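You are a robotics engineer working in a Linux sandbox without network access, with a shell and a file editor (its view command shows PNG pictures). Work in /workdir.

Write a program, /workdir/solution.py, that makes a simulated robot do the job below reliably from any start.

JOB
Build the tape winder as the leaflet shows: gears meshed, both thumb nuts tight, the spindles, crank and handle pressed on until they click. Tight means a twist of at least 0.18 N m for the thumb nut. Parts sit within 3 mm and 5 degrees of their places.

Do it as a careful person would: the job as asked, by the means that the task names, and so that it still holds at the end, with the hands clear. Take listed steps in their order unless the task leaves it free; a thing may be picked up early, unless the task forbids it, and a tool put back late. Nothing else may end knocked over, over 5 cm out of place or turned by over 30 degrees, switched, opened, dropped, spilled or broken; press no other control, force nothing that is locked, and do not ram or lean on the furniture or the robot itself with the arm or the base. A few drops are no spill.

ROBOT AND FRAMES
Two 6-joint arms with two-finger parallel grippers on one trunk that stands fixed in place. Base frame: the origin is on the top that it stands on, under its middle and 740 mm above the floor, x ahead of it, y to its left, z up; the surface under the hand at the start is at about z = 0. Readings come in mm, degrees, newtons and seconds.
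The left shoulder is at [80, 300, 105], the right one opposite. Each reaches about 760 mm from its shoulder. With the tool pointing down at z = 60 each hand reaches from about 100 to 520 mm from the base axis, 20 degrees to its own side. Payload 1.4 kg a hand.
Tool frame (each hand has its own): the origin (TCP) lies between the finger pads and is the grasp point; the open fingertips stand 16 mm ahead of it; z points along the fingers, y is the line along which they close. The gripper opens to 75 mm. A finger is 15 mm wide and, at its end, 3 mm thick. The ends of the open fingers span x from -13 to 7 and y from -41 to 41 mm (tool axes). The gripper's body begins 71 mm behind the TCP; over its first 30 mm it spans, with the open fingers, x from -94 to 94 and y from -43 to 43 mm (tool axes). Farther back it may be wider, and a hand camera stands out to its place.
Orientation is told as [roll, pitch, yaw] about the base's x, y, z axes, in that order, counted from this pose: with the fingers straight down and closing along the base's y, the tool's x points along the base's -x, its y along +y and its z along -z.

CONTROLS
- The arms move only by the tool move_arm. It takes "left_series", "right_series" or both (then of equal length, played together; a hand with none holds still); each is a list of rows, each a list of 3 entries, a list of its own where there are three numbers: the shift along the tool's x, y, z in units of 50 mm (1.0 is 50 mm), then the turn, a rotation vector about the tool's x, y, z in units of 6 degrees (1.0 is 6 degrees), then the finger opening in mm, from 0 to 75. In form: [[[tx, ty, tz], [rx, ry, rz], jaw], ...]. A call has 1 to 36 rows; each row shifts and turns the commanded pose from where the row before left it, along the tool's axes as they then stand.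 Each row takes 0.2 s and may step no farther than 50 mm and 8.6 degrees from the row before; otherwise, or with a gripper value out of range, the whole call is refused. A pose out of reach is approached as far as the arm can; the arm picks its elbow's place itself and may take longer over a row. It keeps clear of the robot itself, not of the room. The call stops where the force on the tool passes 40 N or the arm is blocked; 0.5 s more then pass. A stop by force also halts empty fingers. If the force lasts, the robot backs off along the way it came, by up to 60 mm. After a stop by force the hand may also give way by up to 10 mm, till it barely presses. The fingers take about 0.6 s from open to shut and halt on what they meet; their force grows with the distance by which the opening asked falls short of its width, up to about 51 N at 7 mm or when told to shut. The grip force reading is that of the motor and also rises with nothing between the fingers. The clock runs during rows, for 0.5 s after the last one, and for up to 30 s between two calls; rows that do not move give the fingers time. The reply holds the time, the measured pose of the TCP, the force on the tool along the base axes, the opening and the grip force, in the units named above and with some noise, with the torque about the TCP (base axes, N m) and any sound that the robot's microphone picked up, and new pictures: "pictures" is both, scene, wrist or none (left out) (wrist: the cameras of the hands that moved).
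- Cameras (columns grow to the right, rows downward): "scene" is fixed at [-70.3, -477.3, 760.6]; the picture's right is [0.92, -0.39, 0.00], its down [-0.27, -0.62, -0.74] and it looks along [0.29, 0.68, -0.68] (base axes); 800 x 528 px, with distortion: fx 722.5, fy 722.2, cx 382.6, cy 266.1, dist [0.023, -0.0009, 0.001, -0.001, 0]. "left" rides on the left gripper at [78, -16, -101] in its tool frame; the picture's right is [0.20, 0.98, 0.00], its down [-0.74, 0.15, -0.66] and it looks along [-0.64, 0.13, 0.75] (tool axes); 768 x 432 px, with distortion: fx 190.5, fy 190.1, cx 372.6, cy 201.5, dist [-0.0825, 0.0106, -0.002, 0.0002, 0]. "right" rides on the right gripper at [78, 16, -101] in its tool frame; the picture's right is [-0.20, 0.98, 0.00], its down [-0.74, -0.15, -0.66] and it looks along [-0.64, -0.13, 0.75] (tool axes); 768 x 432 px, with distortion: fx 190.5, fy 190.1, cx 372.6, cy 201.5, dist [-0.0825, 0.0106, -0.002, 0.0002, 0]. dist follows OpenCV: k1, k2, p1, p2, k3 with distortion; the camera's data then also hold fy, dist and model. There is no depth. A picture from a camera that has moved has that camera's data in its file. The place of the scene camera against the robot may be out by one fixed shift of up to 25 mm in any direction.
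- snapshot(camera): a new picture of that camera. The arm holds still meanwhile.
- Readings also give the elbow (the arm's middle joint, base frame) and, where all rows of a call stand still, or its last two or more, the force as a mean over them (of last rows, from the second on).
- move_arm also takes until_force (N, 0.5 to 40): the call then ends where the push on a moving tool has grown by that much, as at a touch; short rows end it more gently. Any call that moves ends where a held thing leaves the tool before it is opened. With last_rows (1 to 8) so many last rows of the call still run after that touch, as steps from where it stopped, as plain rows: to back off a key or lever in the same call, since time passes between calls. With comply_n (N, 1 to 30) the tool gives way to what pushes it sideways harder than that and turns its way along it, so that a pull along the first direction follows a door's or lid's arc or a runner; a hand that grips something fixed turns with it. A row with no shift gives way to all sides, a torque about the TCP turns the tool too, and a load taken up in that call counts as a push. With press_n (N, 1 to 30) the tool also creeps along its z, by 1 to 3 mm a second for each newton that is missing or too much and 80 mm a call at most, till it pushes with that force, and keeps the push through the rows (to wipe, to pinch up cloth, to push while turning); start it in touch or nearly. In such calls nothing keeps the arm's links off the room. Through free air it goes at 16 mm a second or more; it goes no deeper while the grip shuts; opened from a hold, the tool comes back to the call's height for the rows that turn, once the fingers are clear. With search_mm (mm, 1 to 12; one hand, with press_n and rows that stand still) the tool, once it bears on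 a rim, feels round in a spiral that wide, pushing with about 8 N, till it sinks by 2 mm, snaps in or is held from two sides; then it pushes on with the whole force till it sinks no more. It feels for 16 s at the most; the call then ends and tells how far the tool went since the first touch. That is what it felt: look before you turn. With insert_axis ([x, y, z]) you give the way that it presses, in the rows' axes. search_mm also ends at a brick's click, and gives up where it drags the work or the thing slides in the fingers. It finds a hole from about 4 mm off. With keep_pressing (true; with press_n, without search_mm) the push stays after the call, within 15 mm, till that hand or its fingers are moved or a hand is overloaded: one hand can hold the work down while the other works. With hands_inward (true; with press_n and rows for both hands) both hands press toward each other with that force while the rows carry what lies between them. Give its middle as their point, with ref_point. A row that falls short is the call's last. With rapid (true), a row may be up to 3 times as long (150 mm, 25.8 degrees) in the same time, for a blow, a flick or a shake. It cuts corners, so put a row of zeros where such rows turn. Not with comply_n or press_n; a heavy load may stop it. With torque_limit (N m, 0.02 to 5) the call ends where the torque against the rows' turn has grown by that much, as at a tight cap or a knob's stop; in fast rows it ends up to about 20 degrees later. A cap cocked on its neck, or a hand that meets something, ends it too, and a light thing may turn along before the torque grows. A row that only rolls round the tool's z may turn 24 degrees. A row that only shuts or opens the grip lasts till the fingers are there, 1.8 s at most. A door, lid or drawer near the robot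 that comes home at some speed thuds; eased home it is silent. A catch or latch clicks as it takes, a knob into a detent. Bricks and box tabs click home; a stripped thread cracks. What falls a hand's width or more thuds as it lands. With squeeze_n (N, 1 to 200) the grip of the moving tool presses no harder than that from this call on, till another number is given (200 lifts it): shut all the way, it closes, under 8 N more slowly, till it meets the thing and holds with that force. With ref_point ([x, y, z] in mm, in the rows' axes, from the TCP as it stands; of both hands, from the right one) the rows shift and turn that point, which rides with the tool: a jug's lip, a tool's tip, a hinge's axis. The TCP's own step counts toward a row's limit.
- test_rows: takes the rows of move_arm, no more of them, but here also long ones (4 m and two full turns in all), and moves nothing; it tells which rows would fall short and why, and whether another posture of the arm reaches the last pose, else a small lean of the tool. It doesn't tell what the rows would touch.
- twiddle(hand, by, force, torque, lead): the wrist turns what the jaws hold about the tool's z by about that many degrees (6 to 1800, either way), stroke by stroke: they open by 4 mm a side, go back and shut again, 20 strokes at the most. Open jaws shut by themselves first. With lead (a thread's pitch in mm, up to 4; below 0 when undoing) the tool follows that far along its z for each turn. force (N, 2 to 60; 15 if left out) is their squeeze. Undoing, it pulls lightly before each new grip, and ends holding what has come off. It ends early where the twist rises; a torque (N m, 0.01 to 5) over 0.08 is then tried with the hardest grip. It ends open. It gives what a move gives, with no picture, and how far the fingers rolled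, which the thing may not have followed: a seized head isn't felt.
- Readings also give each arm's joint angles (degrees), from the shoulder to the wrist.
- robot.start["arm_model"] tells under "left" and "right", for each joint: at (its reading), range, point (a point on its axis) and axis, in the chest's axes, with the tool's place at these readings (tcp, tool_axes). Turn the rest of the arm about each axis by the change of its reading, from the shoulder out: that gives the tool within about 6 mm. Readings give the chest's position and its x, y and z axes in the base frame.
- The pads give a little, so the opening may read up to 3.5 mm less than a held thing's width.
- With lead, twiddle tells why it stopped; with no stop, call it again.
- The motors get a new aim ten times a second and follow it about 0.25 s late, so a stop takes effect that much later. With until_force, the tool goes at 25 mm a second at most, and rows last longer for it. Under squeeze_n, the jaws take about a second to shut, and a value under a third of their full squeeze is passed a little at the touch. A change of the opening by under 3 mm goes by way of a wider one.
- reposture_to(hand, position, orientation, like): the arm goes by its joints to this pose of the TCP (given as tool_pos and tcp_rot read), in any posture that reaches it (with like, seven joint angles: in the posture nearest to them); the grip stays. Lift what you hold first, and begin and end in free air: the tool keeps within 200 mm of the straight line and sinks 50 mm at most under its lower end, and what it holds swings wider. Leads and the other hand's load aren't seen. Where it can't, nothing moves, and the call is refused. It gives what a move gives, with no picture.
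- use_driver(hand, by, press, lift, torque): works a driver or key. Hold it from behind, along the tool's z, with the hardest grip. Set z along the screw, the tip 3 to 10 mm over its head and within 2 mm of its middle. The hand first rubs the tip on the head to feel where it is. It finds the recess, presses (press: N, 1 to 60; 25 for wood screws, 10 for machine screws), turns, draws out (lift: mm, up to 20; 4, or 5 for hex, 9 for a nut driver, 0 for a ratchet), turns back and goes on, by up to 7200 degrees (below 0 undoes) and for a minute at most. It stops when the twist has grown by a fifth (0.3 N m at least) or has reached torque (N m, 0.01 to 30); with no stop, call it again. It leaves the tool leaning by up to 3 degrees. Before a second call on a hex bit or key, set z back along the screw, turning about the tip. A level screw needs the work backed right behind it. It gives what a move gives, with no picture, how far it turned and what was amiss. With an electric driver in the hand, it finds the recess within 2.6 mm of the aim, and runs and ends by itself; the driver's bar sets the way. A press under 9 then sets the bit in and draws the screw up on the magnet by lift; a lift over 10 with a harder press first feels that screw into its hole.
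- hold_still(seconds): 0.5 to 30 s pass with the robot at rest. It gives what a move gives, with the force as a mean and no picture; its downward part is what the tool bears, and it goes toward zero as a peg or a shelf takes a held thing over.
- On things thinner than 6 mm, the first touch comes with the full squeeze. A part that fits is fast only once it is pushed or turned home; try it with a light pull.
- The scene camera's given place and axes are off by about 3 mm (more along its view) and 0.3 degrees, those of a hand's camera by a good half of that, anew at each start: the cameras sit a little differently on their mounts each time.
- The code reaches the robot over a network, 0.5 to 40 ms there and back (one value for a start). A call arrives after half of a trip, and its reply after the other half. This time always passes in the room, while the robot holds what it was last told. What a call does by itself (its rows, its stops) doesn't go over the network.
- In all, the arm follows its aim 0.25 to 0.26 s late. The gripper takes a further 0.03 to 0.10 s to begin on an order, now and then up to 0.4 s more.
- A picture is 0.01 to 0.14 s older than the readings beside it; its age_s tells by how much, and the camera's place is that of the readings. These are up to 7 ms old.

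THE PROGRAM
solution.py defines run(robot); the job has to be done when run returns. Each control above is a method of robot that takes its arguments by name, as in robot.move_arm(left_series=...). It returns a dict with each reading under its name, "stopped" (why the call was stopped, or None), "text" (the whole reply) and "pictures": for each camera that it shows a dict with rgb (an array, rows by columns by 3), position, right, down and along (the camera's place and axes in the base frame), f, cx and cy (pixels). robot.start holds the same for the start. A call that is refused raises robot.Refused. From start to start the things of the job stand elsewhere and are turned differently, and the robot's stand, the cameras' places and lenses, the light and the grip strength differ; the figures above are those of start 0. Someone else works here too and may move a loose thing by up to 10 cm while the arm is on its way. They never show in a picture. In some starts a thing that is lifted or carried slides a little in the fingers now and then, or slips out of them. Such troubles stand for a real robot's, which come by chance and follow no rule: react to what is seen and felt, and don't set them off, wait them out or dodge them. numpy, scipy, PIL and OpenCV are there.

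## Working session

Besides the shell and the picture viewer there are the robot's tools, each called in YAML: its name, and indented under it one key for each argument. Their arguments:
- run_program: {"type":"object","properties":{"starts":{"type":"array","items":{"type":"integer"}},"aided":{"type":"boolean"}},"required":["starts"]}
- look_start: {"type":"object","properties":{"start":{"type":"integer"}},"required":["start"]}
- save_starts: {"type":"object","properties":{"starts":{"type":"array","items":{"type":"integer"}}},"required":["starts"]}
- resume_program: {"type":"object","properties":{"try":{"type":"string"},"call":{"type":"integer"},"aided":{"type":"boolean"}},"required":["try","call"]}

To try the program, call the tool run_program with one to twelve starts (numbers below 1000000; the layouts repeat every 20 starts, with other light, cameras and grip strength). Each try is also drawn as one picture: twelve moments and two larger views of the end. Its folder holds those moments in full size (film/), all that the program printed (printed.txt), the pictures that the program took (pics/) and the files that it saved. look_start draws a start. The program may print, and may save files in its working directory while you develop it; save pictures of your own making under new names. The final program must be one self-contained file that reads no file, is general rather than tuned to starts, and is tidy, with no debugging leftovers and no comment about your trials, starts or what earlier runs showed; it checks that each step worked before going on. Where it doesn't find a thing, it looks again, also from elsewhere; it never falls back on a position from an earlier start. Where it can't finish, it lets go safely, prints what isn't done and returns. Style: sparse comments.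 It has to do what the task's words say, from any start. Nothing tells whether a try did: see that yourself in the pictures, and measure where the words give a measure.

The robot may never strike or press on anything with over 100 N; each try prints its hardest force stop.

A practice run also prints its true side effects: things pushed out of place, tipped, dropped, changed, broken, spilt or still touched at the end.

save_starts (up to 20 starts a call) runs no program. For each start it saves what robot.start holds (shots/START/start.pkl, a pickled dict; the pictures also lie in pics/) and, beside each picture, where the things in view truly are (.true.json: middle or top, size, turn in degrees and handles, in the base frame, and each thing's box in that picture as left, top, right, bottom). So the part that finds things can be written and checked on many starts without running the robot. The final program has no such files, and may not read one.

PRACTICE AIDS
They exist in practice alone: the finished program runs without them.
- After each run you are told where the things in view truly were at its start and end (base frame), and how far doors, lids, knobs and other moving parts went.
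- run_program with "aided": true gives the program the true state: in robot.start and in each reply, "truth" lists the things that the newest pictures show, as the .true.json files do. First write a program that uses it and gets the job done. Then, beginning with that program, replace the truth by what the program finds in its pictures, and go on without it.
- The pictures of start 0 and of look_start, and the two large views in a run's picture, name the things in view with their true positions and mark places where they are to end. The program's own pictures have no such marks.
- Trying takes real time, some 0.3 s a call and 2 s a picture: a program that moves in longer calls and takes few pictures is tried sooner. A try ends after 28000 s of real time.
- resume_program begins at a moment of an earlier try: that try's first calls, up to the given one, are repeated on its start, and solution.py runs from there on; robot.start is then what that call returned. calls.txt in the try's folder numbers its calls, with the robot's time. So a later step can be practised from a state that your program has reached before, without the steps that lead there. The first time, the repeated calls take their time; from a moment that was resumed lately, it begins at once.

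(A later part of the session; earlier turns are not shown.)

```bash
cd /workdir; wc -l src/*.py; cat src/a_geo.py src/b_parts.py
```

```text
   85 src/a_geo.py
  129 src/b_parts.py
  230 src/c_view.py
  126 src/d_arm.py
  330 src/e_world.py
  504 src/f_job.py
 1404 total
"""Builds the tape winder with the left arm, guided by its wrist camera.

A Kalman filter fits edge models of the parts to every picture and, along with their poses, learns
how the arm truly stands against its readings. Lengths are in mm.
"""
import cv2
import numpy as np
from scipy.spatial.transform import Rotation

DEG = np.pi / 180
DOWN = np.diag([-1., 1., -1.])
UP = np.array([0., 0., 1.])
norm = np.linalg.norm


class Trouble(Exception):
    pass


def spin(v):
    return cv2.Rodrigues(np.asarray(v, float))[0]


def pose(p=(0, 0, 0), R=np.eye(3)):
    T = np.eye(4)
    T[:3, :3], T[:3, 3] = R, p
    return T


def upright(p, yaw=0.):
    return pose(p, spin(UP * yaw))


def tool_pose(p, yaw=0., lean=0.):
    return pose(p, spin(UP * yaw) @ spin([0, -lean, 0]) @ DOWN)


def at(T, points):
    return np.asarray(points, float) @ T[:3, :3].T + T[:3, 3]


def inv(T):
    return pose(-T[:3, :3].T @ T[:3, 3], T[:3, :3].T)


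def nudged(T, step):
    return pose(T[:3, 3] + step[:3], spin(step[3:]) @ T[:3, :3])


def raised(T, height):
    return pose(T[:3, 3] + UP * height, T[:3, :3])


def between(A, B):
    return np.r_[B[:3, 3] - A[:3, 3], Rotation.from_matrix(B[:3, :3] @ A[:3, :3].T).as_rotvec()]


def line(start, goal, pace=30., turn=6.):
    step = between(start, goal)
    count = int(max(norm(step[:3]) / pace, norm(step[3:]) / (turn * DEG))) + 1
    return [nudged(start, step * (i + 1) / count) for i in range(count)]


def heading(T):
    return np.arctan2(-T[0, 1], T[1, 1])


def wrap(angle, period=2 * np.pi):
    return (angle + period / 2) % period - period / 2


def frame(position, axes):
    u, _, vt = np.linalg.svd(np.array(axes, float).T)
    return pose(position, u @ vt)


def lever(point):
    """Carries a twist about the origin over to the point."""
    M = np.eye(6)
    M[:3, 3:] = np.cross(np.eye(3), point).T
    return M


def spread(shift, turn):
    return np.r_[np.broadcast_to(shift, 3), np.broadcast_to(turn, 3) * DEG].astype(float)


# ---------------------------------------------------------------- the kit

ANY, WOOD, GREY, RED, ORANGE, YELLOW, GREEN, TEAL, BLUE, PURPLE, OTHER = range(-1, 10)
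COARSE, FINE, TEETH = 1, 2, 4


class Solid:
    """An upright cylinder, slim cone, gear or (with two sizes) box."""

    def __init__(self, colour, size, z0, z1, x=0., y=0., flare=0., teeth=0, edges=COARSE | FINE):
        self.colour, self.size, self.z0, self.z1, self.x, self.y = colour, size, z0, z1, x, y
        self.flare, self.teeth, self.edges, self.round = flare, teeth, edges, np.isscalar(size)

    def radius(self, z):
        return self.size + self.flare * (z - self.z0)

    def rim(self, z):
        """Points round the solid, with their tangents."""
        if self.round:
            count = max(12, int(self.size * 2.4))
            a = np.arange(count) * 2 * np.pi / count
            return np.c_[np.cos(a), np.sin(a)] * self.radius(z) + [self.x, self.y], np.c_[-np.sin(a), np.cos(a)]
        corners = np.array([(1, 1), (-1, 1), (-1, -1), (1, -1)]) * self.size + [self.x, self.y]
        points, tangents = [], []
        for a, b in zip(corners, np.roll(corners, -1, 0)):
            count = max(1, int(norm(b - a) / 3.5))
            points += [a + (b - a) * (i + .5) / count for i in range(count)]
            tangents += [(b - a) / norm(b - a)] * count
        return np.array(points), np.array(tangents)

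    def outline(self, eye):
        """Rows of point, tangent and use for every edge that may show from the eye."""
        flat, rows = self.z1 - self.z0 < .2, []
        for z in [self.z1] if flat else [self.z0, self.z1]:
            p, t = self.rim(z)
            ones = np.ones(len(p))
            rows.append(np.c_[p, ones * z, t, ones * 0, ones * self.edges])
        if self.round and not flat:
            dx, dy = eye[0] - self.x, eye[1] - self.y
            side = np.arccos(np.clip(self.radius(eye[2]) / (np.hypot(dx, dy) + 1e-6), -1, 1))
            count = int(np.clip((self.z1 - self.z0) / 2.5, 1, 12))
            for a in np.arctan2(dy, dx) + np.array([-side, side]):
                rows.append([(self.x + self.radius(z) * np.cos(a), self.y + self.radius(z) * np.sin(a), z, 0, 0, 1, self.edges)
                             for z in self.z0 + (self.z1 - self.z0) * (np.arange(count) + .5) / count])
        for side in (-1, 1) if self.teeth else ():
            r = self.teeth
            a = np.arange(r) * 2 * np.pi / r + side * 1.24 / r
            rows.append(np.c_[r * np.cos(a), r * np.sin(a), 0 * a + self.z1,
                              np.cos(a - side * .35), np.sin(a - side * .35), 0 * a, 0 * a + TEETH])
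        return np.vstack(rows)

    def hit(self, eye, rays):
        """Distance along each ray to the solid (inf where it misses), and whether it meets a flat end."""
        z = np.sort((np.array([[self.z0], [self.z1]]) - eye[2]) / rays[:, 2], 0)
        o, d = eye[:2] - [self.x, self.y], rays[:, :2]
        if self.round:
            r, growth = self.radius(eye[2]), self.flare * rays[:, 2]
            a, b = (d * d).sum(1) - growth ** 2, d @ o - r * growth
            root = b * b - a * (o @ o - r * r)
            half = np.sqrt(np.maximum(root, 0))
            near, far = (-b - half) / a, np.where(root > 0, (half - b) / a, -1)
        else:
            lo, hi = (-np.array(self.size) - o) / d, (np.array(self.size) - o) / d
            near, far = np.minimum(lo, hi).max(1), np.maximum(lo, hi).min(1)
        enter = np.maximum(near, z[0])
        return np.where((enter < np.minimum(far, z[1])) & (enter > 0), enter, np.inf), z[0] > near


def spot(radius, z, x=0., y=0., colour=ANY):
    return Solid(colour, radius, z - .1, z + .01 + .1 / radius, x, y)


def gear(colour, teeth, z0, z1):
    return Solid(colour, teeth + .8, z0, z1, teeth=teeth, edges=COARSE)


class Kind:
    """A sort of part: its solids, the height it is laid out at, and where the fingertips hold it."""

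    def __init__(self, name, colour, solids, rest=9., width=0., tips=0., turns=False):
        self.name, self.colour, self.solids, self.rest = name, colour, solids, rest
        self.width, self.tips, self.turns = width, tips, turns
        self.teeth = solids[0].teeth
        self.points = np.vstack([np.c_[p, np.full(len(p), z)] for s in solids
                                 for z in np.linspace(s.z0, s.z1, 2 + int((s.z1 - s.z0) / 5)) for p in [s.rim(z)[0]]])
        self.height = max(s.z1 for s in solids)
        self.middle = (self.points.min(0) + self.points.max(0)) / 2
        self.radius = norm(self.points - self.middle, axis=1).max() + 1


STUDS = [(30.2, -21.25), (-6.7, -42.5), (-43.6, -63.75)]
RODS = [(30.3, -68.), (30.3, 68.)]
PLATE, ROD_TOP, CRANK_ARM, PEG = 16., 74.2, 33.9, 21.2

BASE = Kind("base", GREY, [Solid(GREY, (72.45, 102.3), 7.9, PLATE), Solid(GREY, (74.7, 104.8), 4.1, 7.9)]
            + [Solid(GREY, r, PLATE, z, *p, flare) for p in STUDS for r, z, flare in ((5.8, 16.6, 0), (4, 23, -.16))]
            + [Solid(GREY, 3.88, PLATE, ROD_TOP, *p) for p in RODS], rest=0., turns=True)
BEARING = Kind("bearing", RED, [Solid(ANY, 10.8, 0, 7), spot(9.2, 7, colour=RED), spot(6.1, 7)],
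               rest=15., width=22, tips=0.)
SPINDLE_GEAR = Kind("spindle gear", YELLOW, [gear(YELLOW, 16, 12, 20.4), Solid(YELLOW, 13.5, 0, 12),
                                             Solid(YELLOW, 5.95, 20.4, 40.7), Solid(YELLOW, 2.9, 40.7, 46)],
                    width=12, tips=23.)
CRANK_GEAR = Kind("crank gear", ORANGE, [gear(ORANGE, 26, 0, 10.4), Solid(ORANGE, 10, 10.4, 28.5),
                                         Solid(ORANGE, 4.95, 28.5, 38)], width=20, tips=13.)
DOUBLE_GEAR = Kind("double gear", TEAL, [gear(TEAL, 26, 12, 20.1), Solid(TEAL, 16.8, 0, 12, edges=COARSE),
                                         Solid(TEAL, 9.8, 20.1, 28)], width=20, tips=21.3)
PILLAR = Kind("pillar", GREY, [Solid(GREY, 8, 0, 34), spot(4.2, 34)], width=16, tips=16.)
DECK = Kind("deck", PURPLE, [Solid(PURPLE, (27, 84), 0, 8.1), Solid(PURPLE, 3, 8.1, 13, 0, PEG), spot(7.1, 8.1, 0, -21.3)]
            + [Solid(PURPLE, (27, 2.55), 8.1, 16, 0, y) for y in (-45.1, 45.1)]
            + [spot(4.55, 8.1, 0, y) for y in (-68.1, 68.1)], rest=18., width=54, tips=-5., turns=True)
WASHER = Kind("washer", GREY, [Solid(GREY, 11.95, 0, 2), spot(4.2, 2)], rest=18., width=24, tips=-5.)
NUT = Kind("thumb nut", GREEN, [Solid(GREEN, 12.8, 3.8, 14), Solid(GREEN, 8, 0, 3.8, edges=0), spot(4.2, 14)],
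           width=26, tips=3.5)
IDLER, DRIVE = (Kind(name, colour, [Solid(colour, 8, 0, 8.2), Solid(colour, 4.05, 8.2, 18.2),
                                    Solid(colour, 2, 18.2, 21, edges=0)], width=16, tips=2.5)
                for name, colour in (("idler spindle", BLUE), ("drive spindle", RED)))
CRANK = Kind("crank", GREEN, [Solid(GREEN, 11, 0, 12.6), spot(5.25, 12.6), Solid(GREEN, (7, 20.4), 0, 8.2, 0, -20.4),
                              Solid(GREEN, 3.5, 8.2, 19.3, 0, -CRANK_ARM)], width=22, tips=2., turns=True)
HANDLE = Kind("handle", ORANGE, [Solid(ORANGE, 8.1, 0, 22.7, flare=.07), Solid(ORANGE, 7.3, 22.7, 25.4)], width=19, tips=8.)
KIT = [BASE, DECK, SPINDLE_GEAR, CRANK_GEAR, DOUBLE_GEAR, CRANK, *[BEARING] * 3, *[NUT] * 2, *[WASHER] * 2,
       *[PILLAR] * 2, IDLER, DRIVE, HANDLE]

# One finger in tool axes, y counted from its pad: the line that shows against the table, and its bulk.
FINGER_LINE = np.array([(7, 17.5, -35), (7, 7, -10), (7, 3, 15.5), (7, 0, 16), (-5.5, 0, 16), (-17, 0, 2), (-25, 0, -10)])
FINGER_BULK = np.array([[(7, 0, 16), (7, 3, 16), (-5.5, 0, 16), (-17, 0, 2), (7, 7, -10), (7, 0, -10), (-25, 0, -10)],
                        [(7, 7, -10), (7, 0, -10), (-25, 0, -10), (7, 26, -55), (7, 26, -65), (7, 0, -65), (-45, 0, -45)]])
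TIP = 16.
```

```bash
cd /workdir; cat src/c_view.py
```

```text
# ---------------------------------------------------------------- pictures

def colour_map(rgb):
    """Labels each pixel with a colour of the kit, taking the wood in view as the white balance."""
    x = rgb[:260:3, ::3].reshape(-1, 3) + 1.
    warm, cool = np.log(x[:, 0] / x[:, 1]), np.log(x[:, 2] / x[:, 1])
    woody = (x[:, 1] > 60) & (x[:, 0] < 254) & (warm > 0) & (warm < .45) & (cool < -.15) & (cool > -.8)
    usual = np.array([205., 172., 118.])
    gain = usual / np.median(x[woody], 0) if woody.sum() > 200 else 1.
    balanced = (cv2.GaussianBlur(rgb.astype("f4"), (0, 0), .7) * gain).astype("f4")
    h, s, v = cv2.split(cv2.cvtColor(balanced, cv2.COLOR_RGB2HSV))
    labels = np.full(h.shape, OTHER, "u1")
    labels[(h > 24) & (h < 52)] = WOOD
    labels[(s < .31) | ((h > 170) & (h < 260) & (s < .42))] = GREY
    for colour, lo, hi, least in ((RED, 320, 375, .3), (ORANGE, 15, 24, .45), (ORANGE, 8, 29, .56), (YELLOW, 29, 62, .58),
                                  (GREEN, 85, 155, .3), (TEAL, 155, 198, .25), (BLUE, 205, 245, .5), (PURPLE, 252, 305, .3)):
        labels[((h - lo) % 360 < hi - lo) & (s > least) & (v > 30)] = colour
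    cross = cv2.getStructuringElement(cv2.MORPH_CROSS, (3, 3))
    for colour, fringe in ((RED, (ORANGE, OTHER)), (GREEN, (OTHER,)), (TEAL, (GREY, OTHER)), (BLUE, (GREY, OTHER)), (PURPLE, (OTHER,))):
        labels[(cv2.dilate((labels == colour).astype("u1"), cross) > 0) & np.isin(labels, fringe)] = colour
    return labels


def alike(labels, colour):
    """Orange looks red in the shade."""
    return np.where(labels == ORANGE, RED, labels) == np.where(colour == ORANGE, RED, colour)


def sample(image, uv, mode=cv2.INTER_LINEAR):
    uv = uv.astype("f4")
    if uv.ndim == 2:
        return cv2.remap(image, uv[:, None, 0], uv[:, None, 1], mode)[:, 0]
    return cv2.remap(image, uv[..., 0], uv[..., 1], mode)


class View:
    """A wrist picture; `T` is the camera's present best pose."""

    def __init__(self, picture, q, width, mount):
        self.rgb, self.q, self.width = picture["rgb"], q, width
        self.K = np.array([[picture["f"], 0, picture["cx"]], [0, picture["fy"], picture["cy"]], [0, 0, 1]])
        self.dist = np.array(picture["dist"], float)
        self.light = cv2.GaussianBlur(self.rgb.astype("f4") ** 2 / 255, (0, 0), .6)
        self.labels = colour_map(self.rgb)
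        self.T = mount
        free = np.zeros(self.labels.shape, "u1")
        free[1:262, 1:-1] = 1
        for side in (-1, 1):
            for piece in FINGER_BULK:
                corners = self.project((piece + [0, width / 2, 0]) * [1, side, 1])
                cv2.fillConvexPoly(free, cv2.convexHull(np.round(corners).astype("i4")), 0)
        self.free = cv2.distanceTransform(free, cv2.DIST_L2, 3)

    @property
    def eye(self):
        return self.T[:3, 3]

    def project(self, points):
        Q = (points - self.eye) @ self.T[:3, :3]
        x, y = (Q[:, :2] / np.maximum(Q[:, 2:], 1e-3)).T
        r = np.minimum(x * x + y * y, 9)
        k1, k2, p1, p2, k3 = self.dist
        g = 1 + r * (k1 + r * (k2 + r * k3))
        uv = np.c_[x * g + 2 * p1 * x * y + p2 * (r + 2 * x * x), y * g + p1 * (r + 2 * y * y) + 2 * p2 * x * y]
        return np.clip(uv * self.K.diagonal()[:2] + self.K[:2, 2], -5000, 5000)

    def rays(self, uv):
        xy = cv2.undistortPointsIter(np.asarray(uv, float).reshape(-1, 1, 2), self.K, self.dist, None, None, (1, 14, 0))
        d = np.c_[xy[:, 0], np.ones(len(xy))] @ self.T[:3, :3].T
        return d / norm(d, axis=1)[:, None]

    def on_level(self, uv, z):
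        d = self.rays(uv)
        return self.eye + d * ((z - self.eye[2]) / np.minimum(d[:, 2:], -.05))

    def cast(self, uv, placed):
        """What each pixel should show: a code for body, solid and face (-1 for none), its distance and its colour."""
        rays = self.rays(uv)
        code, depth, colour = np.full(len(rays), -1), np.full(len(rays), 1e4), np.full(len(rays), WOOD)
        for body, T in placed.items():
            to = at(T, body.kind.middle) - self.eye
            near = np.flatnonzero(to @ to - (rays @ to) ** 2 < body.kind.radius ** 2)
            if not len(near):
                continue
            eye, local = at(inv(T), self.eye), rays[near] @ T[:3, :3] + 1e-12
            for i, solid in enumerate(body.kind.solids):
                distance, end = solid.hit(eye, local)
                first = distance < depth[near]
                k = near[first]
                code[k], depth[k], colour[k] = body.index * 64 + i * 2 + end[first], distance[first], solid.colour
        return code, depth, colour

    def across(self, points, tangents):
        """Pixels of edge points, their normals in the picture, and which of them can be measured at all."""
        uv = self.project(points)
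        t = self.project(points + tangents * .05) - uv
        length = norm(t, axis=1)
        Q = (points - self.eye) @ self.T[:3, :3]
        usable = (Q[:, 2] > 20) & (norm(Q[:, :2], axis=1) < 1.9 * Q[:, 2]) & (length > .01)
        return uv, t[:, ::-1] * [-1, 1] / (length[:, None] + 1e-12), usable

    def colour_step(self, uv, normal, colour, reach, masked=True):
        """Offset along each normal to where the colour ends."""
        s = np.arange(-reach - 3, reach + 3.01)
        line = uv[:, None] + s[:, None] * normal[:, None]
        inside = np.where(alike(sample(self.labels, line, cv2.INTER_NEAREST), colour[:, None]), 1., -1.)
        if masked:
            inside *= sample(self.free, line) > 1
        total = np.cumsum(np.c_[np.zeros(len(uv)), inside], 1)
        score, s = (2 * total[:, 3:-3] - total[:, :-6] - total[:, 6:]) / 6, s[2:-3] + .5
        best = (score - .3 * np.abs(s) / reach).argmax(1)
        return s[best], (score[np.arange(len(uv)), best] > .6) * 1.

    def light_step(self, uv, normal, reach, masked=True):
        """Offset along each normal to the nearest clear edge, and a weight for it."""
        s = np.arange(-reach - 1, reach + 1.01, .25)
        line = uv[:, None] + s[:, None] * normal[:, None]
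        along = normal[:, None, ::-1] * [-.6, .6]
        profile = sum(sample(self.light, line + k * along) for k in (-1, 0, 1)) / 3
        slope = norm(profile[:, 4:] - profile[:, :-4], axis=2) / np.sqrt((profile.mean((1, 2)) + 4) / 64)[:, None]
        s = s[3:-3]
        a, b, c = slope[:, :-2], slope[:, 1:-1], slope[:, 2:]
        peaks = np.where((b >= a) & (b > c), b, 0)
        if masked:
            peaks *= sample(self.free, line[:, 3:-3]) > 2.5
        best = np.arange(len(uv)), (peaks * np.exp(-.5 * (s / (reach + .5)) ** 2)).argmax(1)
        a, b, c, strength = a[best], b[best], c[best], peaks[best]
        offset = s[best[1]] + .25 * np.clip(.5 * (a - c) / np.minimum(a - 2 * b + c, -1e-6), -.5, .5)
        return offset, np.minimum(strength / 15, 1) * (strength > 3)

    def edges(self, body, placed, use, reach):
        """The body's clean visible edges: points in its own frame, where the picture has them, normals, weights."""
        T = placed[body]
        parts = [s.outline(at(inv(T), self.eye)) for s in body.kind.solids]
        rows, solid = np.vstack(parts), np.repeat(np.arange(len(parts)), [len(p) for p in parts])
        points, uses = at(T, rows[:, :3]), rows[:, 6].astype(int)
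        uv, normal, keep = self.across(points, rows[:, 3:6] @ T[:3, :3].T)
        keep &= (uses & use > 0) & (sample(self.free, uv) > 3.5)
        if use != COARSE and body.kind is not BASE:
            keep &= (points[:, 2] > 10.5) | (rows[:, 2] > .1)
        if not keep.any():
            return None
        rows, solid, points, uses, uv, normal = (a[keep] for a in (rows, solid, points, uses, uv, normal))
        probes = uv[:, None] + np.array([-1.6, -.25, .25, 1.6])[:, None] * normal[:, None]
        code, depth, colour = (a.reshape(-1, 4) for a in self.cast(probes.reshape(-1, 2), placed))
        gap = depth[:, 1:3] - norm(points - self.eye, axis=1)[:, None]
        own = (code[:, 1:3] // 2 == (body.index * 32 + solid)[:, None]).any(1)
        keep = own & (gap.max(1) > -1.2) & (gap.min(1) > -6) & (code[:, 0] == code[:, 1]) & (code[:, 2] == code[:, 3])
        keep &= (code[:, 1] != code[:, 2]) | (uses == TEETH)
        if body.kind is BASE:
            keep &= (solid > 1) | (code[:, 0] // 64 != code[:, 3] // 64)
        left, right = np.maximum(colour[:, 0], WOOD), np.maximum(colour[:, 3], WOOD)
        if use == COARSE:
            keep &= ~alike(left, right)
            normal = normal * np.where(left > right, 1, -1)[:, None]
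        if not keep.any():
            return None
        uv, normal = uv[keep], normal[keep]
        if use == COARSE:
            offset, weight = self.colour_step(uv, normal, np.maximum(left, right)[keep], reach)
        else:
            offset, weight = self.light_step(uv, normal, reach)
        return rows[keep, :3], uv + offset[:, None] * normal, normal, weight

    def finger_edges(self, tool, use, reach):
        """The same for the wide open fingers, where they show against wood."""
        found = []
        for side in (-1, 1):
            line = (FINGER_LINE + [0, 37.5, 0]) * [1, side, 1]
            local, tangents = np.hstack([[a + (b - a) * t, (b - a) / norm(b - a)] for i in (0, 1, 3, 4, 5)
                                         for a, b in [line[i:i + 2]] for t in np.linspace(.2, .8, int(norm(b - a) / 3))]
                                        ).reshape(2, -1, 3)
            uv, normal, _ = self.across(at(tool, local), tangents @ tool[:3, :3].T)
            normal *= side
            if use == COARSE:
                offset, weight = self.colour_step(uv, normal, np.full(len(uv), GREY), 6, False)
            else:
                offset, weight = self.light_step(uv, normal, reach, False)
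            uv = uv + offset[:, None] * normal
            found.append((local, uv, normal, weight * (sample(self.labels, uv + 3 * normal, cv2.INTER_NEAREST) == WOOD)))
        return tuple(np.concatenate(a) for a in zip(*found))

    def window(self, kind, T, margin=0, count=500):
        """A grid of unhidden pixels round where a part would show."""
        uv = self.project(at(T, kind.points))
        lo, hi = np.maximum(uv.min(0) - margin, 0), np.minimum(uv.max(0) + margin, [767, 262])
        if (hi <= lo).any() or (at(T, kind.middle) - self.eye) @ self.T[:3, 2] < 10:
            return np.zeros((0, 2))
        step = max(1., np.sqrt(np.prod(hi - lo) / count))
        grid = np.mgrid[lo[0]:hi[0]:step, lo[1]:hi[1]:step].reshape(2, -1).T
        return grid[sample(self.free, grid) > 2]

    def support(self, body, placed):
        """The share of the body's visible pixels that have its colour, or None if too little of it is in sight."""
        grid = self.window(body.kind, placed[body])
        if len(grid) < 20:
            return None
        code, _, colour = self.cast(grid, placed)
        own = (code // 64 == body.index) & (colour == body.kind.colour)
        if own.sum() < 20:
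            return None
        return np.mean(alike(sample(self.labels, grid[own], cv2.INTER_NEAREST), body.kind.colour))

    def reversed_deck(self, T):
        """Whether the deck's hole shows where this pose has its peg."""
        a, contrasts = np.arange(16) * np.pi / 8, []
        for y in (-PEG, PEG):
            inner, outer = (self.project(at(T, np.c_[r * np.cos(a), y + r * np.sin(a), 0 * a + 8.1])) for r in (4.5, 11))
            if sample(self.free, outer).min() < 1:
                return False
            contrasts.append(np.median(norm(np.log((sample(self.rgb, inner) + 12.) / (sample(self.rgb, outer) + 12.)), axis=1)))
        return contrasts[1] > max(.55, 2 * contrasts[0])

    def tooth_turn(self, body, placed):
        """The turn that brings a gear's model teeth onto those in the picture, or None if they don't show."""
        T, teeth = placed[body], body.kind.teeth
        a = np.arange(teeth * 10) * 2 * np.pi / (teeth * 10)
        rim, disc = (at(T, np.c_[r * np.cos(a), r * np.sin(a), 0 * a + body.kind.solids[0].z1])
                     for r in (teeth, teeth - 4.5))
        uv = self.project(rim)
        fine = norm(np.roll(uv, 10, 0) - uv, axis=1) > 4
        clear = fine & (self.cast(uv, placed)[0] == body.index * 64 + 1) & (sample(self.free, uv) > 3)
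        if clear.sum() < 50:
            return None
        gap = norm(np.sqrt(sample(self.light, uv)) - np.sqrt(sample(self.light, self.project(disc))), axis=1)
        gap = (gap - sum(np.roll(gap, k) for k in range(-5, 5)) / 10)[clear]
        wave = -(gap * np.exp(1j * teeth * a[clear])).sum()
        return np.angle(wave) / teeth if abs(wave) > .4 * np.abs(gap).sum() else None
```

```bash
cd /workdir; cat src/d_arm.py src/e_world.py
```

```text
# ---------------------------------------------------------------- the arm

class Arm:
    """The left arm as its motors see it. `aim` follows the commanded pose and `read` the measured one."""
    JOINTS = [0, 1, 3, 4, 5, 6]
    LAG = np.array([.2, .7, .45, .35, .2, .25]) * DEG

    def __init__(self, robot):
        self.robot, start = robot, robot.start
        model, chest = start["arm_model"]["left"], np.array(start["chest position"])
        self.zero = np.radians(model["at"])[self.JOINTS]
        self.limits = np.radians(model["range"])[self.JOINTS].T + np.array([[3], [-3]]) * DEG
        self.pivots = np.array(model["point"])[self.JOINTS] + chest
        self.axes = np.array([a / norm(a) for a in np.array(model["axis"])[self.JOINTS]])
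        self.home = frame(model["tcp"] + chest, model["tool_axes"])
        self.sounds = []
        self.take(start)
        self.aim, self.jaw, self.load = self.read, 75., None

    def chain(self, q):
        """Tool pose, and the joints' pivots and axes."""
        T, pivots, axes = np.eye(4), [], []
        for pivot, axis, angle in zip(self.pivots, self.axes, q - self.zero):
            pivots.append(at(T, pivot))
            axes.append(T[:3, :3] @ axis)
            R = spin(axis * angle)
            T = T @ pose(pivot - R @ pivot, R)
        return T @ self.home, np.array(pivots), np.array(axes)

    def fk(self, q):
        return self.chain(q)[0]

    def radial(self, T):
        out = T[:2, 3] - self.pivots[0, :2]
        return np.arctan2(out[1], out[0])

    def ik(self, goal, q=None):
        """Joint angles within their limits; where the pose is out of reach, the tool's turn gives way first."""
        if q is None:
            q = np.r_[-self.radial(goal), self.q[1:5], wrap(heading(goal) - self.radial(goal))]
        weights = np.array([1, 1, 1, 40, 40, 40])
        for _ in range(60):
            T, pivots, axes = self.chain(q)
            J = np.c_[np.cross(axes, T[:3, 3] - pivots), axes].T * weights[:, None]
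            error = between(T, goal) * weights
            free = np.ones(6)
            for _ in range(2):
                A = J * free
                step = np.linalg.solve(A.T @ A + np.eye(6) * 4, A.T @ error)
                free *= ~(((q <= self.limits[0]) & (step < 0)) | ((q >= self.limits[1]) & (step > 0)))
            size = np.abs(step).max()
            q = np.clip(q + step * min(1, .3 / (size + 1e-12)), *self.limits)
            if size < 2e-6:
                break
        return q

    def take(self, reply):
        self.reply, self.width = reply, reply["left_grip_width"]
        self.sounds += [str(reply["heard"])] if "heard" in reply else []
        turn = Rotation.from_euler("xyz", reply["left_tcp_rot"], degrees=True).as_matrix()
        self.read = pose(reply["left_tool_pos"], turn @ DOWN)
        self.q = self.ik(self.read, np.radians(reply["left_joint angles"])[self.JOINTS])
        return reply

    def play(self, aims, jaw=None, picture=False, **options):
        """Commands the poses, one to a row."""
        self.jaw = self.jaw if jaw is None else float(np.clip(jaw, 0, 75))
        while aims:
            batch, aims, rows = aims[:36], aims[36:], []
            for aim in batch:
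                step = between(np.eye(4), inv(self.aim) @ aim)
                rows.append([(step[:3] / 50).tolist(), (step[3:] / (6 * DEG)).tolist(), self.jaw])
                self.aim = aim
            reply = self.take(self.robot.move_arm(
                left_series=rows, pictures="wrist" if picture and not aims else "none", **options))
            if reply["stopped"]:
                self.aim = self.read
                break
        if self.load and abs(self.width + 1 - self.load) > 4.5:
            self.load = None
            raise Trouble("it is not in the fingers")
        return reply

    def wait(self, rows=1, **options):
        return self.play([self.aim] * rows, **options)

    def follow(self, angles, still=1, touching=False, **options):
        """Runs through the joint angles, leading each joint by as much as friction holds it back."""
        aims, last, lead = [self.aim], self.q, 0
        for q in angles:
            if q is not last:
                lead = self.LAG * np.clip((q - last) / (.1 * DEG), -1, 1)
            aims += line(aims[-1], self.fk(q + lead), 45, 24 if options.get("rapid") else 8)
            last = q
        reply = self.play(aims[1:] + aims[-1:] * still, **options)
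        if not (touching or reply["stopped"]):
            self.aim = self.fk(self.q + lead)
        return reply

    def route(self, *goals, pace=30.):
        """Joint angles along straight lines through the goals."""
        angles = [self.q]
        for goal in goals:
            first, last = angles[-1], self.ik(goal)
            start = self.fk(first)
            turn = max(norm(between(start, goal)[3:]), abs(last[5] - first[5] - last[0] + first[0]))
            count = int(max(norm((goal - start)[:3, 3]) / pace, turn / (7 * DEG))) + 1
            for share in np.arange(1, count + 1) / count:
                q = first + (last - first) * share
                angles.append(self.ik(pose((start + (goal - start) * share)[:3, 3], self.fk(q)[:3, :3]), q))
        return angles[1:]

    def glide(self, goal, pace=5., **options):
        """A short straight move that first takes up the slack."""
        angles = self.route(goal, pace=pace)
        return self.follow([self.q + np.clip(angles[0] - self.q, -.1 * DEG, .1 * DEG)] + angles, **options)

    def settle(self, goal, before=(), **options):
        """Comes down on the goal with every joint turning the same way each time, so that a repeat cancels its error."""
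        q = self.ik(goal)
        above = self.ik(raised(goal, 10), q)
        way = np.where(np.abs(above - q) > .2 * DEG, np.sign(above - q), [1, 1, 1, 1, -1, 1])
        wide = np.clip(above + way * .9 * DEG, *self.limits + np.array([[-2], [2]]) * DEG)
        return self.follow([*before, wide, wide, above, above, (above + q) / 2, q], still=2, **options)


# ---------------------------------------------------------------- what is where

TOOL, REACH = "tool", 510.


class Body:
    """A part. `T` is its pose on its parent: the table (None), the tool or the base."""

    def __init__(self, kind, index):
        self.kind, self.index = kind, index
        self.T, self.parent, self.last, self.rough = None, None, None, False
        self.state = slice(24 + 6 * index, 30 + 6 * index)


class World:
    """The filter. Its first 24 states: joint offsets, the stand's height and tilt, sag, the camera's mount, and a
    leftover error that fades as the arm moves on. Six more follow for each body, and for the fingers' outline."""
    ARM = np.r_[[2.5 * DEG] * 6, 5, [.8 * DEG] * 2, [.5 * DEG] * 3, spread(2, .25), spread(.6, .18)]

    def __init__(self, arm):
        self.arm = arm
        self.bodies = [Body(kind, i) for i, kind in enumerate(KIT)]
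        self.base, self.fingers = self.bodies[0], Body(None, len(KIT))
        self.fingers.T, self.fingers.parent = np.eye(4), TOOL
        self.given_mount = inv(arm.read) @ self.given_camera(arm.robot.start)
        self.x, self.last = np.zeros(24), arm.read
        self.forget()

    def forget(self):
        self.P = np.diag(np.r_[self.ARM, np.zeros(6 * len(KIT)), spread(.3, .2)] ** 2)
        for body in self.known():
            self.set(body, body.T, self.doubt(body))

    @staticmethod
    def doubt(body):
        return spread((25, 25, 8 if body.rough and body.kind is not BASE else .4), (.1, .1, 12 if body.kind.turns or body.kind.teeth else 0))

    @staticmethod
    def given_camera(reply):
        picture = reply["pictures"]["left"]
        return frame(picture["position"], [picture[k] for k in ("right", "down", "along")])

    def body(self, kind):
        return self.bodies[KIT.index(kind)]

    def known(self):
        return [b for b in self.bodies if b.T is not None and (b.parent is not self.base or self.base.T is not None)]

    def lose(self, body, rough=True):
        """Gives up a body's place. A rough one may no longer stand at the height it was laid out at."""
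        if body in self.known():
            body.last = self.place_of(body)[:3, 3]
        body.rough |= rough
        self.set(body, None, np.zeros(6))

    def set(self, body, T, sigma, parent=None):
        body.T, body.parent = T, parent
        self.P[body.state] = self.P[:, body.state] = 0
        self.loosen(body, sigma)

    def loosen(self, body, sigma):
        self.P[body.state, body.state] += np.diag(np.square(sigma))

    def tool_at(self, q, x):
        _, pivots, _ = self.arm.chain(q)
        out = norm(pivots[:, :2] - pivots[0, :2], axis=1)
        sag = np.r_[0, x[9:12] * (out[4] - out[1:4]) / 250, 0, 0]
        stand = nudged(pose(pivots[0]), np.r_[0, 0, x[6:9], 0]) @ pose(-pivots[0])
        return nudged(stand @ self.arm.fk(q + x[:6] + sag), x[18:24])

    def tool(self):
        return self.tool_at(self.arm.q, self.x)

    def reading_for(self, goal):
        """What the arm will read with the tool truly at the goal."""
        read, q = goal, None
        for _ in range(4):
            q = self.arm.ik(read, q)
            read = goal @ inv(self.tool_at(q, self.x)) @ self.arm.fk(q)
        return read

    def angles_for(self, goals):
        """Joint readings that take the tool along a row of poses."""
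        angles = [self.arm.ik(self.reading_for(goals[0]))]
        for goal in goals[1:]:
            q = angles[-1]
            for _ in range(2):
                q = self.arm.ik(goal @ inv(self.tool_at(q, self.x)) @ self.arm.fk(q), q)
            angles.append(q)
        return angles

    def place_of(self, body):
        return body.T if body.parent is None else (self.tool() if body.parent is TOOL else self.base.T) @ body.T

    def view(self):
        """The picture of the last reply."""
        arm = self.arm
        read = self.given_camera(arm.reply) @ inv(self.given_mount)
        view = View(arm.reply["pictures"]["left"], arm.ik(read), arm.width, nudged(self.given_mount, self.x[12:18]))
        view.read = read
        return view

    def advance(self, view):
        step = between(self.last, view.read)
        keep = .95 * np.exp(-norm(step[:3]) / 120 - norm(step[3:]))
        self.last = view.read
        self.x[18:24] *= keep
        self.P[18:24] *= keep
        self.P[:, 18:24] *= keep
        self.P[18:24, 18:24] += np.diag(self.ARM[18:] ** 2) * (1 - keep ** 2)

    def arrange(self, view, d=None):
        """Poses of all known bodies for a change `d` of the states; it sets the view's camera to match."""
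        d = np.zeros(len(self.P)) if d is None else d
        x = self.x + d[:24]
        view.tool = self.tool_at(view.q, x)
        view.T = view.tool @ nudged(self.given_mount, x[12:18])
        placed = {}
        for body in self.known():
            T = nudged(body.T, d[body.state])
            placed[body] = T if body.parent is None else (view.tool if body.parent is TOOL else placed[self.base]) @ T
        return placed

    def twists(self, view, placed):
        """For each body: how the states shift and turn it against the camera, taken about its own origin."""
        size = len(self.P)

        def own(T, parent, states):
            J = np.zeros((6, size))
            J[:, states] = lever(-T[:3, 3]) @ np.kron(np.eye(2), parent[:3, :3])
            return J

        tool, here = np.zeros((6, size)), self.tool_at(view.q, self.x)
        for i in [*range(12), *range(18, 24)]:
            tool[:, i] = lever(-here[:3, 3]) @ between(here, self.tool_at(view.q, self.x + np.eye(24)[i] * 1e-4)) * 1e4
        camera = tool + own(view.T, view.tool, slice(12, 18))
        result = {}
        for body, T in {**placed, self.fingers: view.tool}.items():
            if body.parent is None:
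                J = own(T, np.eye(4), body.state)
            elif body.parent is TOOL:
                J = tool + own(T, view.tool, body.state)
            else:
                J = own(placed[self.base], np.eye(4), self.base.state) + own(T, placed[self.base], body.state)
            result[body] = lever(T[:3, 3]) @ (J - camera)
        return result

    def evidence(self, view, body, T, edges, scale):
        """Information matrix and vector that the edges give on a body's pose, less what model errors could fake."""
        local, uv, normal, weight = edges
        points = at(T, local)
        seen = view.project(points)
        miss = ((uv - seen) * normal).sum(1)
        g = np.stack([((view.project(points + e * .01) - seen) * normal).sum(1) * 100 for e in np.eye(3)], 1)
        J = np.c_[g, np.cross(points - T[:3, 3], g)]
        w = weight / (scale ** 2 + miss ** 2) * np.exp(-(miss / (5 * scale)) ** 2)
        H, b = J.T @ (J * w[:, None]), J.T @ (w * miss)
        radius = body.kind.radius if body.kind else 40
        ray = points.mean(0) - view.eye
        slack = np.diag(np.r_[[norm(ray) / 550] * 3, [.8 / radius] * 3] ** 2) * scale
        slack[:3, :3] += np.outer(ray, ray) * (norm(ray) / 500 / radius) ** 2 * scale
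        shrink = np.linalg.inv(np.eye(6) + H @ slack)
        return shrink @ H, shrink @ b, np.mean((np.abs(miss) < .7) * weight)

    def blur(self, view, J, T):
        """How far off, in pixels, a body may be expected."""
        return np.sqrt(np.trace(J[:3] @ self.P @ J[:3].T)) * view.K[0, 0] / max(norm(T[:3, 3] - view.eye), 100)

    def fit(self, view, bodies, fingers=False):
        """Fits the bodies to the view. Returns the change of the states, its information, and each body's agreement."""
        size = len(self.P)
        d, H = np.zeros(size), np.zeros((size, size))
        placed = self.arrange(view)
        twists = self.twists(view, placed)
        reach = {b: np.clip(2.5 * self.blur(view, twists[b], placed[b]), 3, 14) for b in bodies}
        widest = max(reach.values(), default=3)
        stages = [(COARSE, 1., 3.), (COARSE, .6, 2.)] * int(widest > 5) + [(COARSE, .3, 1.5), (FINE, 2., .8), (FINE, 1.2, .45)]
        agreement, toothed = {}, set()
        for use, span, scale in stages:
            if span == 2.:
                for body in bodies:
                    turn = view.tooth_turn(body, placed) if body.kind.teeth else None
                    if turn is not None:
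                        body.T = body.T @ upright((0, 0, 0), turn)
                        toothed.add(body)
                placed = self.arrange(view, d)
            edges = {b: view.edges(b, placed, use | TEETH * (b in toothed), max(3, round(reach[b] * span))
                                   if use == COARSE else span * (1.5 if b is self.base else 1)) for b in bodies}
            if fingers:
                edges[self.fingers] = view.finger_edges(view.tool @ nudged(self.fingers.T, d[self.fingers.state]), use, span)
            for _ in range(3):
                H, b, agreement = np.zeros((size, size)), np.zeros(size), {}
                poses = {**placed, self.fingers: view.tool @ nudged(self.fingers.T, d[self.fingers.state])}
                for body, found in edges.items():
                    if found is not None and len(found[0]) > 5:
                        own_H, own_b, agreement[body] = self.evidence(view, body, poses[body], found, scale)
                        H += twists[body].T @ own_H @ twists[body]
                        b += twists[body].T @ own_b
                d = self.P @ np.linalg.solve(np.eye(size) + H @ self.P, b + H @ d)
                placed = self.arrange(view, d)
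        view.found, view.toothed = edges, toothed  #DBG
        return d, H, agreement

    def see(self, view, fingers=False):
        """Takes a picture into the filter, leaving out the bodies that it contradicts. Returns each body's support."""
        self.advance(view)
        placed = self.arrange(view)
        bodies = [b for b in placed if len(view.window(b.kind, placed[b])) >= 20]
        for attempt in range(2):
            d, H, view.agreement = self.fit(view, bodies, fingers)
            placed = self.arrange(view, d)
            view.supports = {b: view.support(b, placed) for b in placed}
            sound = [b for b in bodies if view.supports[b] is None or view.supports[b] > .45]
            if len(sound) == len(bodies):
                break
            bodies = sound
        self.x += d[:24]
        for body in self.known() + [self.fingers]:
            body.T = nudged(body.T, d[body.state])
        self.P = np.linalg.solve(np.eye(len(d)) + self.P @ H, self.P)
        self.P = (self.P + self.P.T) / 2
        return view.supports

    def relocate(self, view, body, poses, sigma):
        """Starts the body afresh from the first pose, or another that the view bears out clearly better."""
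        merits = []
        for T in poses:
            self.set(body, T, sigma, body.parent)
            d, _, agreement = self.fit(view, [body])
            merits.append((agreement.get(body, 0) * (view.support(body, self.arrange(view, d)) or 0), nudged(T, d[body.state])))
        dbg("  relocate", body.kind.name, [round(m[0], 2) for m in merits])  #DBG
        merits[0] = 1.3 * merits[0][0] + .03, merits[0][1]
        self.set(body, max(merits, key=lambda m: m[0])[1], sigma, body.parent)
        self.see(view)

    def overlap(self, view, body, T, others, blob):
        """Slides a pose over the table till its outline lies on the blob. Returns their overlap and that pose."""
        level, best = at(T, body.kind.middle)[2], (0, T)
        centre = view.on_level(blob.mean(0), level)[0]
        for _ in range(3):
            grid = view.window(body.kind, T, 6, 900)
            if len(grid) < 20:
                break
            code, _, colour = view.cast(grid, {**others, body: T})
            mine = code // 64 == body.index
            own = mine & (colour == body.kind.colour)
            there = (sample(view.labels, grid, cv2.INTER_NEAREST) == body.kind.colour) & (own | (code < 0) | (~mine & (colour != body.kind.colour)))
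            if own.sum() < 10:
                break
            area = own.sum() * max(1., norm(grid[1:] - grid[:-1], axis=1).min()) ** 2
            score = (own & there).sum() / (own | there).sum() * min(1, 1.3 * area / len(blob))
            best = max(best, (score, T), key=lambda pair: pair[0])
            T = nudged(T, np.r_[centre - view.on_level(grid[own].mean(0), level)[0], 0, 0, 0])
        return best

    def blobs(self, view, colour, placed):
        """Patches of the colour on the table that no known body accounts for."""
        count, labels, stats, _ = cv2.connectedComponentsWithStats(((view.labels == colour) & (view.free > 2)).astype("u1"))
        for i in np.flatnonzero(stats[1:, 4] >= 25) + 1:
            x, y, w, h = stats[i, :4]
            blob = np.argwhere(labels[y:y + h, x:x + w] == i)[:, ::-1] + [x, y]
            some = blob[::1 + len(blob) // 200]
            code, _, expected = view.cast(some, placed)
            known = np.mean((code >= 0) & ((expected == colour) | (expected == ANY))) > .3
            if not known and view.rays(blob.mean(0))[0, 2] < -.4 and view.on_level(blob.mean(0), 15)[0, 0] < REACH:
                yield blob

    def guesses(self, view, body, blob):
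        kind = body.kind
        points = view.on_level(blob[::1 + len(blob) // 200], kind.rest + kind.middle[2] * (kind is not BASE))
        yaws = [0.]
        if kind.turns:
            long = np.linalg.eigh(np.cov(points[:, :2].T))[1][:, 1]
            yaws = np.arctan2(-long[0], long[1]) + np.array([0, 180, -12, 12, 168, 192]) * DEG
        for yaw in yaws:
            T = upright((0, 0, kind.rest), yaw)
            T[:2, 3] = points.mean(0)[:2] - at(T, kind.middle)[:2]
            yield T

    def discover(self, view, wanted):
        """Looks in the view for those of the bodies that have no known place. Returns the ones that it found."""
        found = []
        for colour in dict.fromkeys(b.kind.colour for b in wanted):
            while True:
                placed = self.arrange(view)
                kinds = {b.kind: b for b in wanted[::-1] if b.T is None and b.kind.colour == colour}
                options = []
                for blob in self.blobs(view, colour, placed) if kinds else ():
                    rivals = {**{k: Body(k, 99) for k in KIT if k.colour == colour}, **kinds}
                    tries = [(*self.overlap(view, body, T, placed, blob), body) for body in rivals.values()
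                             if .15 < self.bulk(view, body.kind, blob) < 3 for T in self.guesses(view, body, blob)]
                    options += sorted(tries, key=lambda t: t[0])[-1:]
                options = sorted((t for t in options if t[0] > .5 and t[2] in wanted), key=lambda t: -t[0])
                before = len(found)
                for score, T, body in options:
                    body = next((b for b in wanted if b.kind is body.kind and b.T is None), None)
                    if body and self.confirm(view, body, T):
                        found.append(body)
                        dbg("found", body.kind.name, round(score, 2), body.T[:3, 3], heading(body.T) / DEG, view.merit)  #DBG
                if len(found) == before:
                    break
        return found

    @staticmethod
    def bulk(view, kind, blob):
        """A blob's area against that of the part's outline, were it standing there."""
        centre = view.on_level(blob.mean(0), kind.rest + kind.middle[2] * (kind is not BASE))[0]
        hull = cv2.convexHull(view.project(kind.points - kind.middle + centre).astype("f4"))
        return len(blob) / (cv2.contourArea(hull) + 1)

    def confirm(self, view, body, T):
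        """Adopts the pose, or its reverse, if the body's edges bear it out."""
        results = []
        body.rough |= body.last is not None and norm(T[:2, 3] - body.last[:2]) > 18
        for turn in (0, np.pi) if body.kind.turns else (0,):
            about = pose(body.kind.middle)
            self.set(body, T @ about @ upright((0, 0, 0), turn) @ inv(about), self.doubt(body))
            d, _, agreement = self.fit(view, [body])
            placed = self.arrange(view, d)
            if (view.support(body, placed) or 0) > .6 and body in agreement:
                camera = view.T
                self.arrange(view)
                flat = view.T @ inv(camera) @ placed[body]
                results.append((agreement[body], upright([*flat[:2, 3], (flat if body.rough else T)[2, 3]], heading(flat))))
        view.merit = [round(r[0], 2) for r in results]  #DBG
        merit, T = max(results, key=lambda r: r[0], default=(0, None))
        self.set(body, T if merit > .2 else None, self.doubt(body))
        return body.T is not None
```

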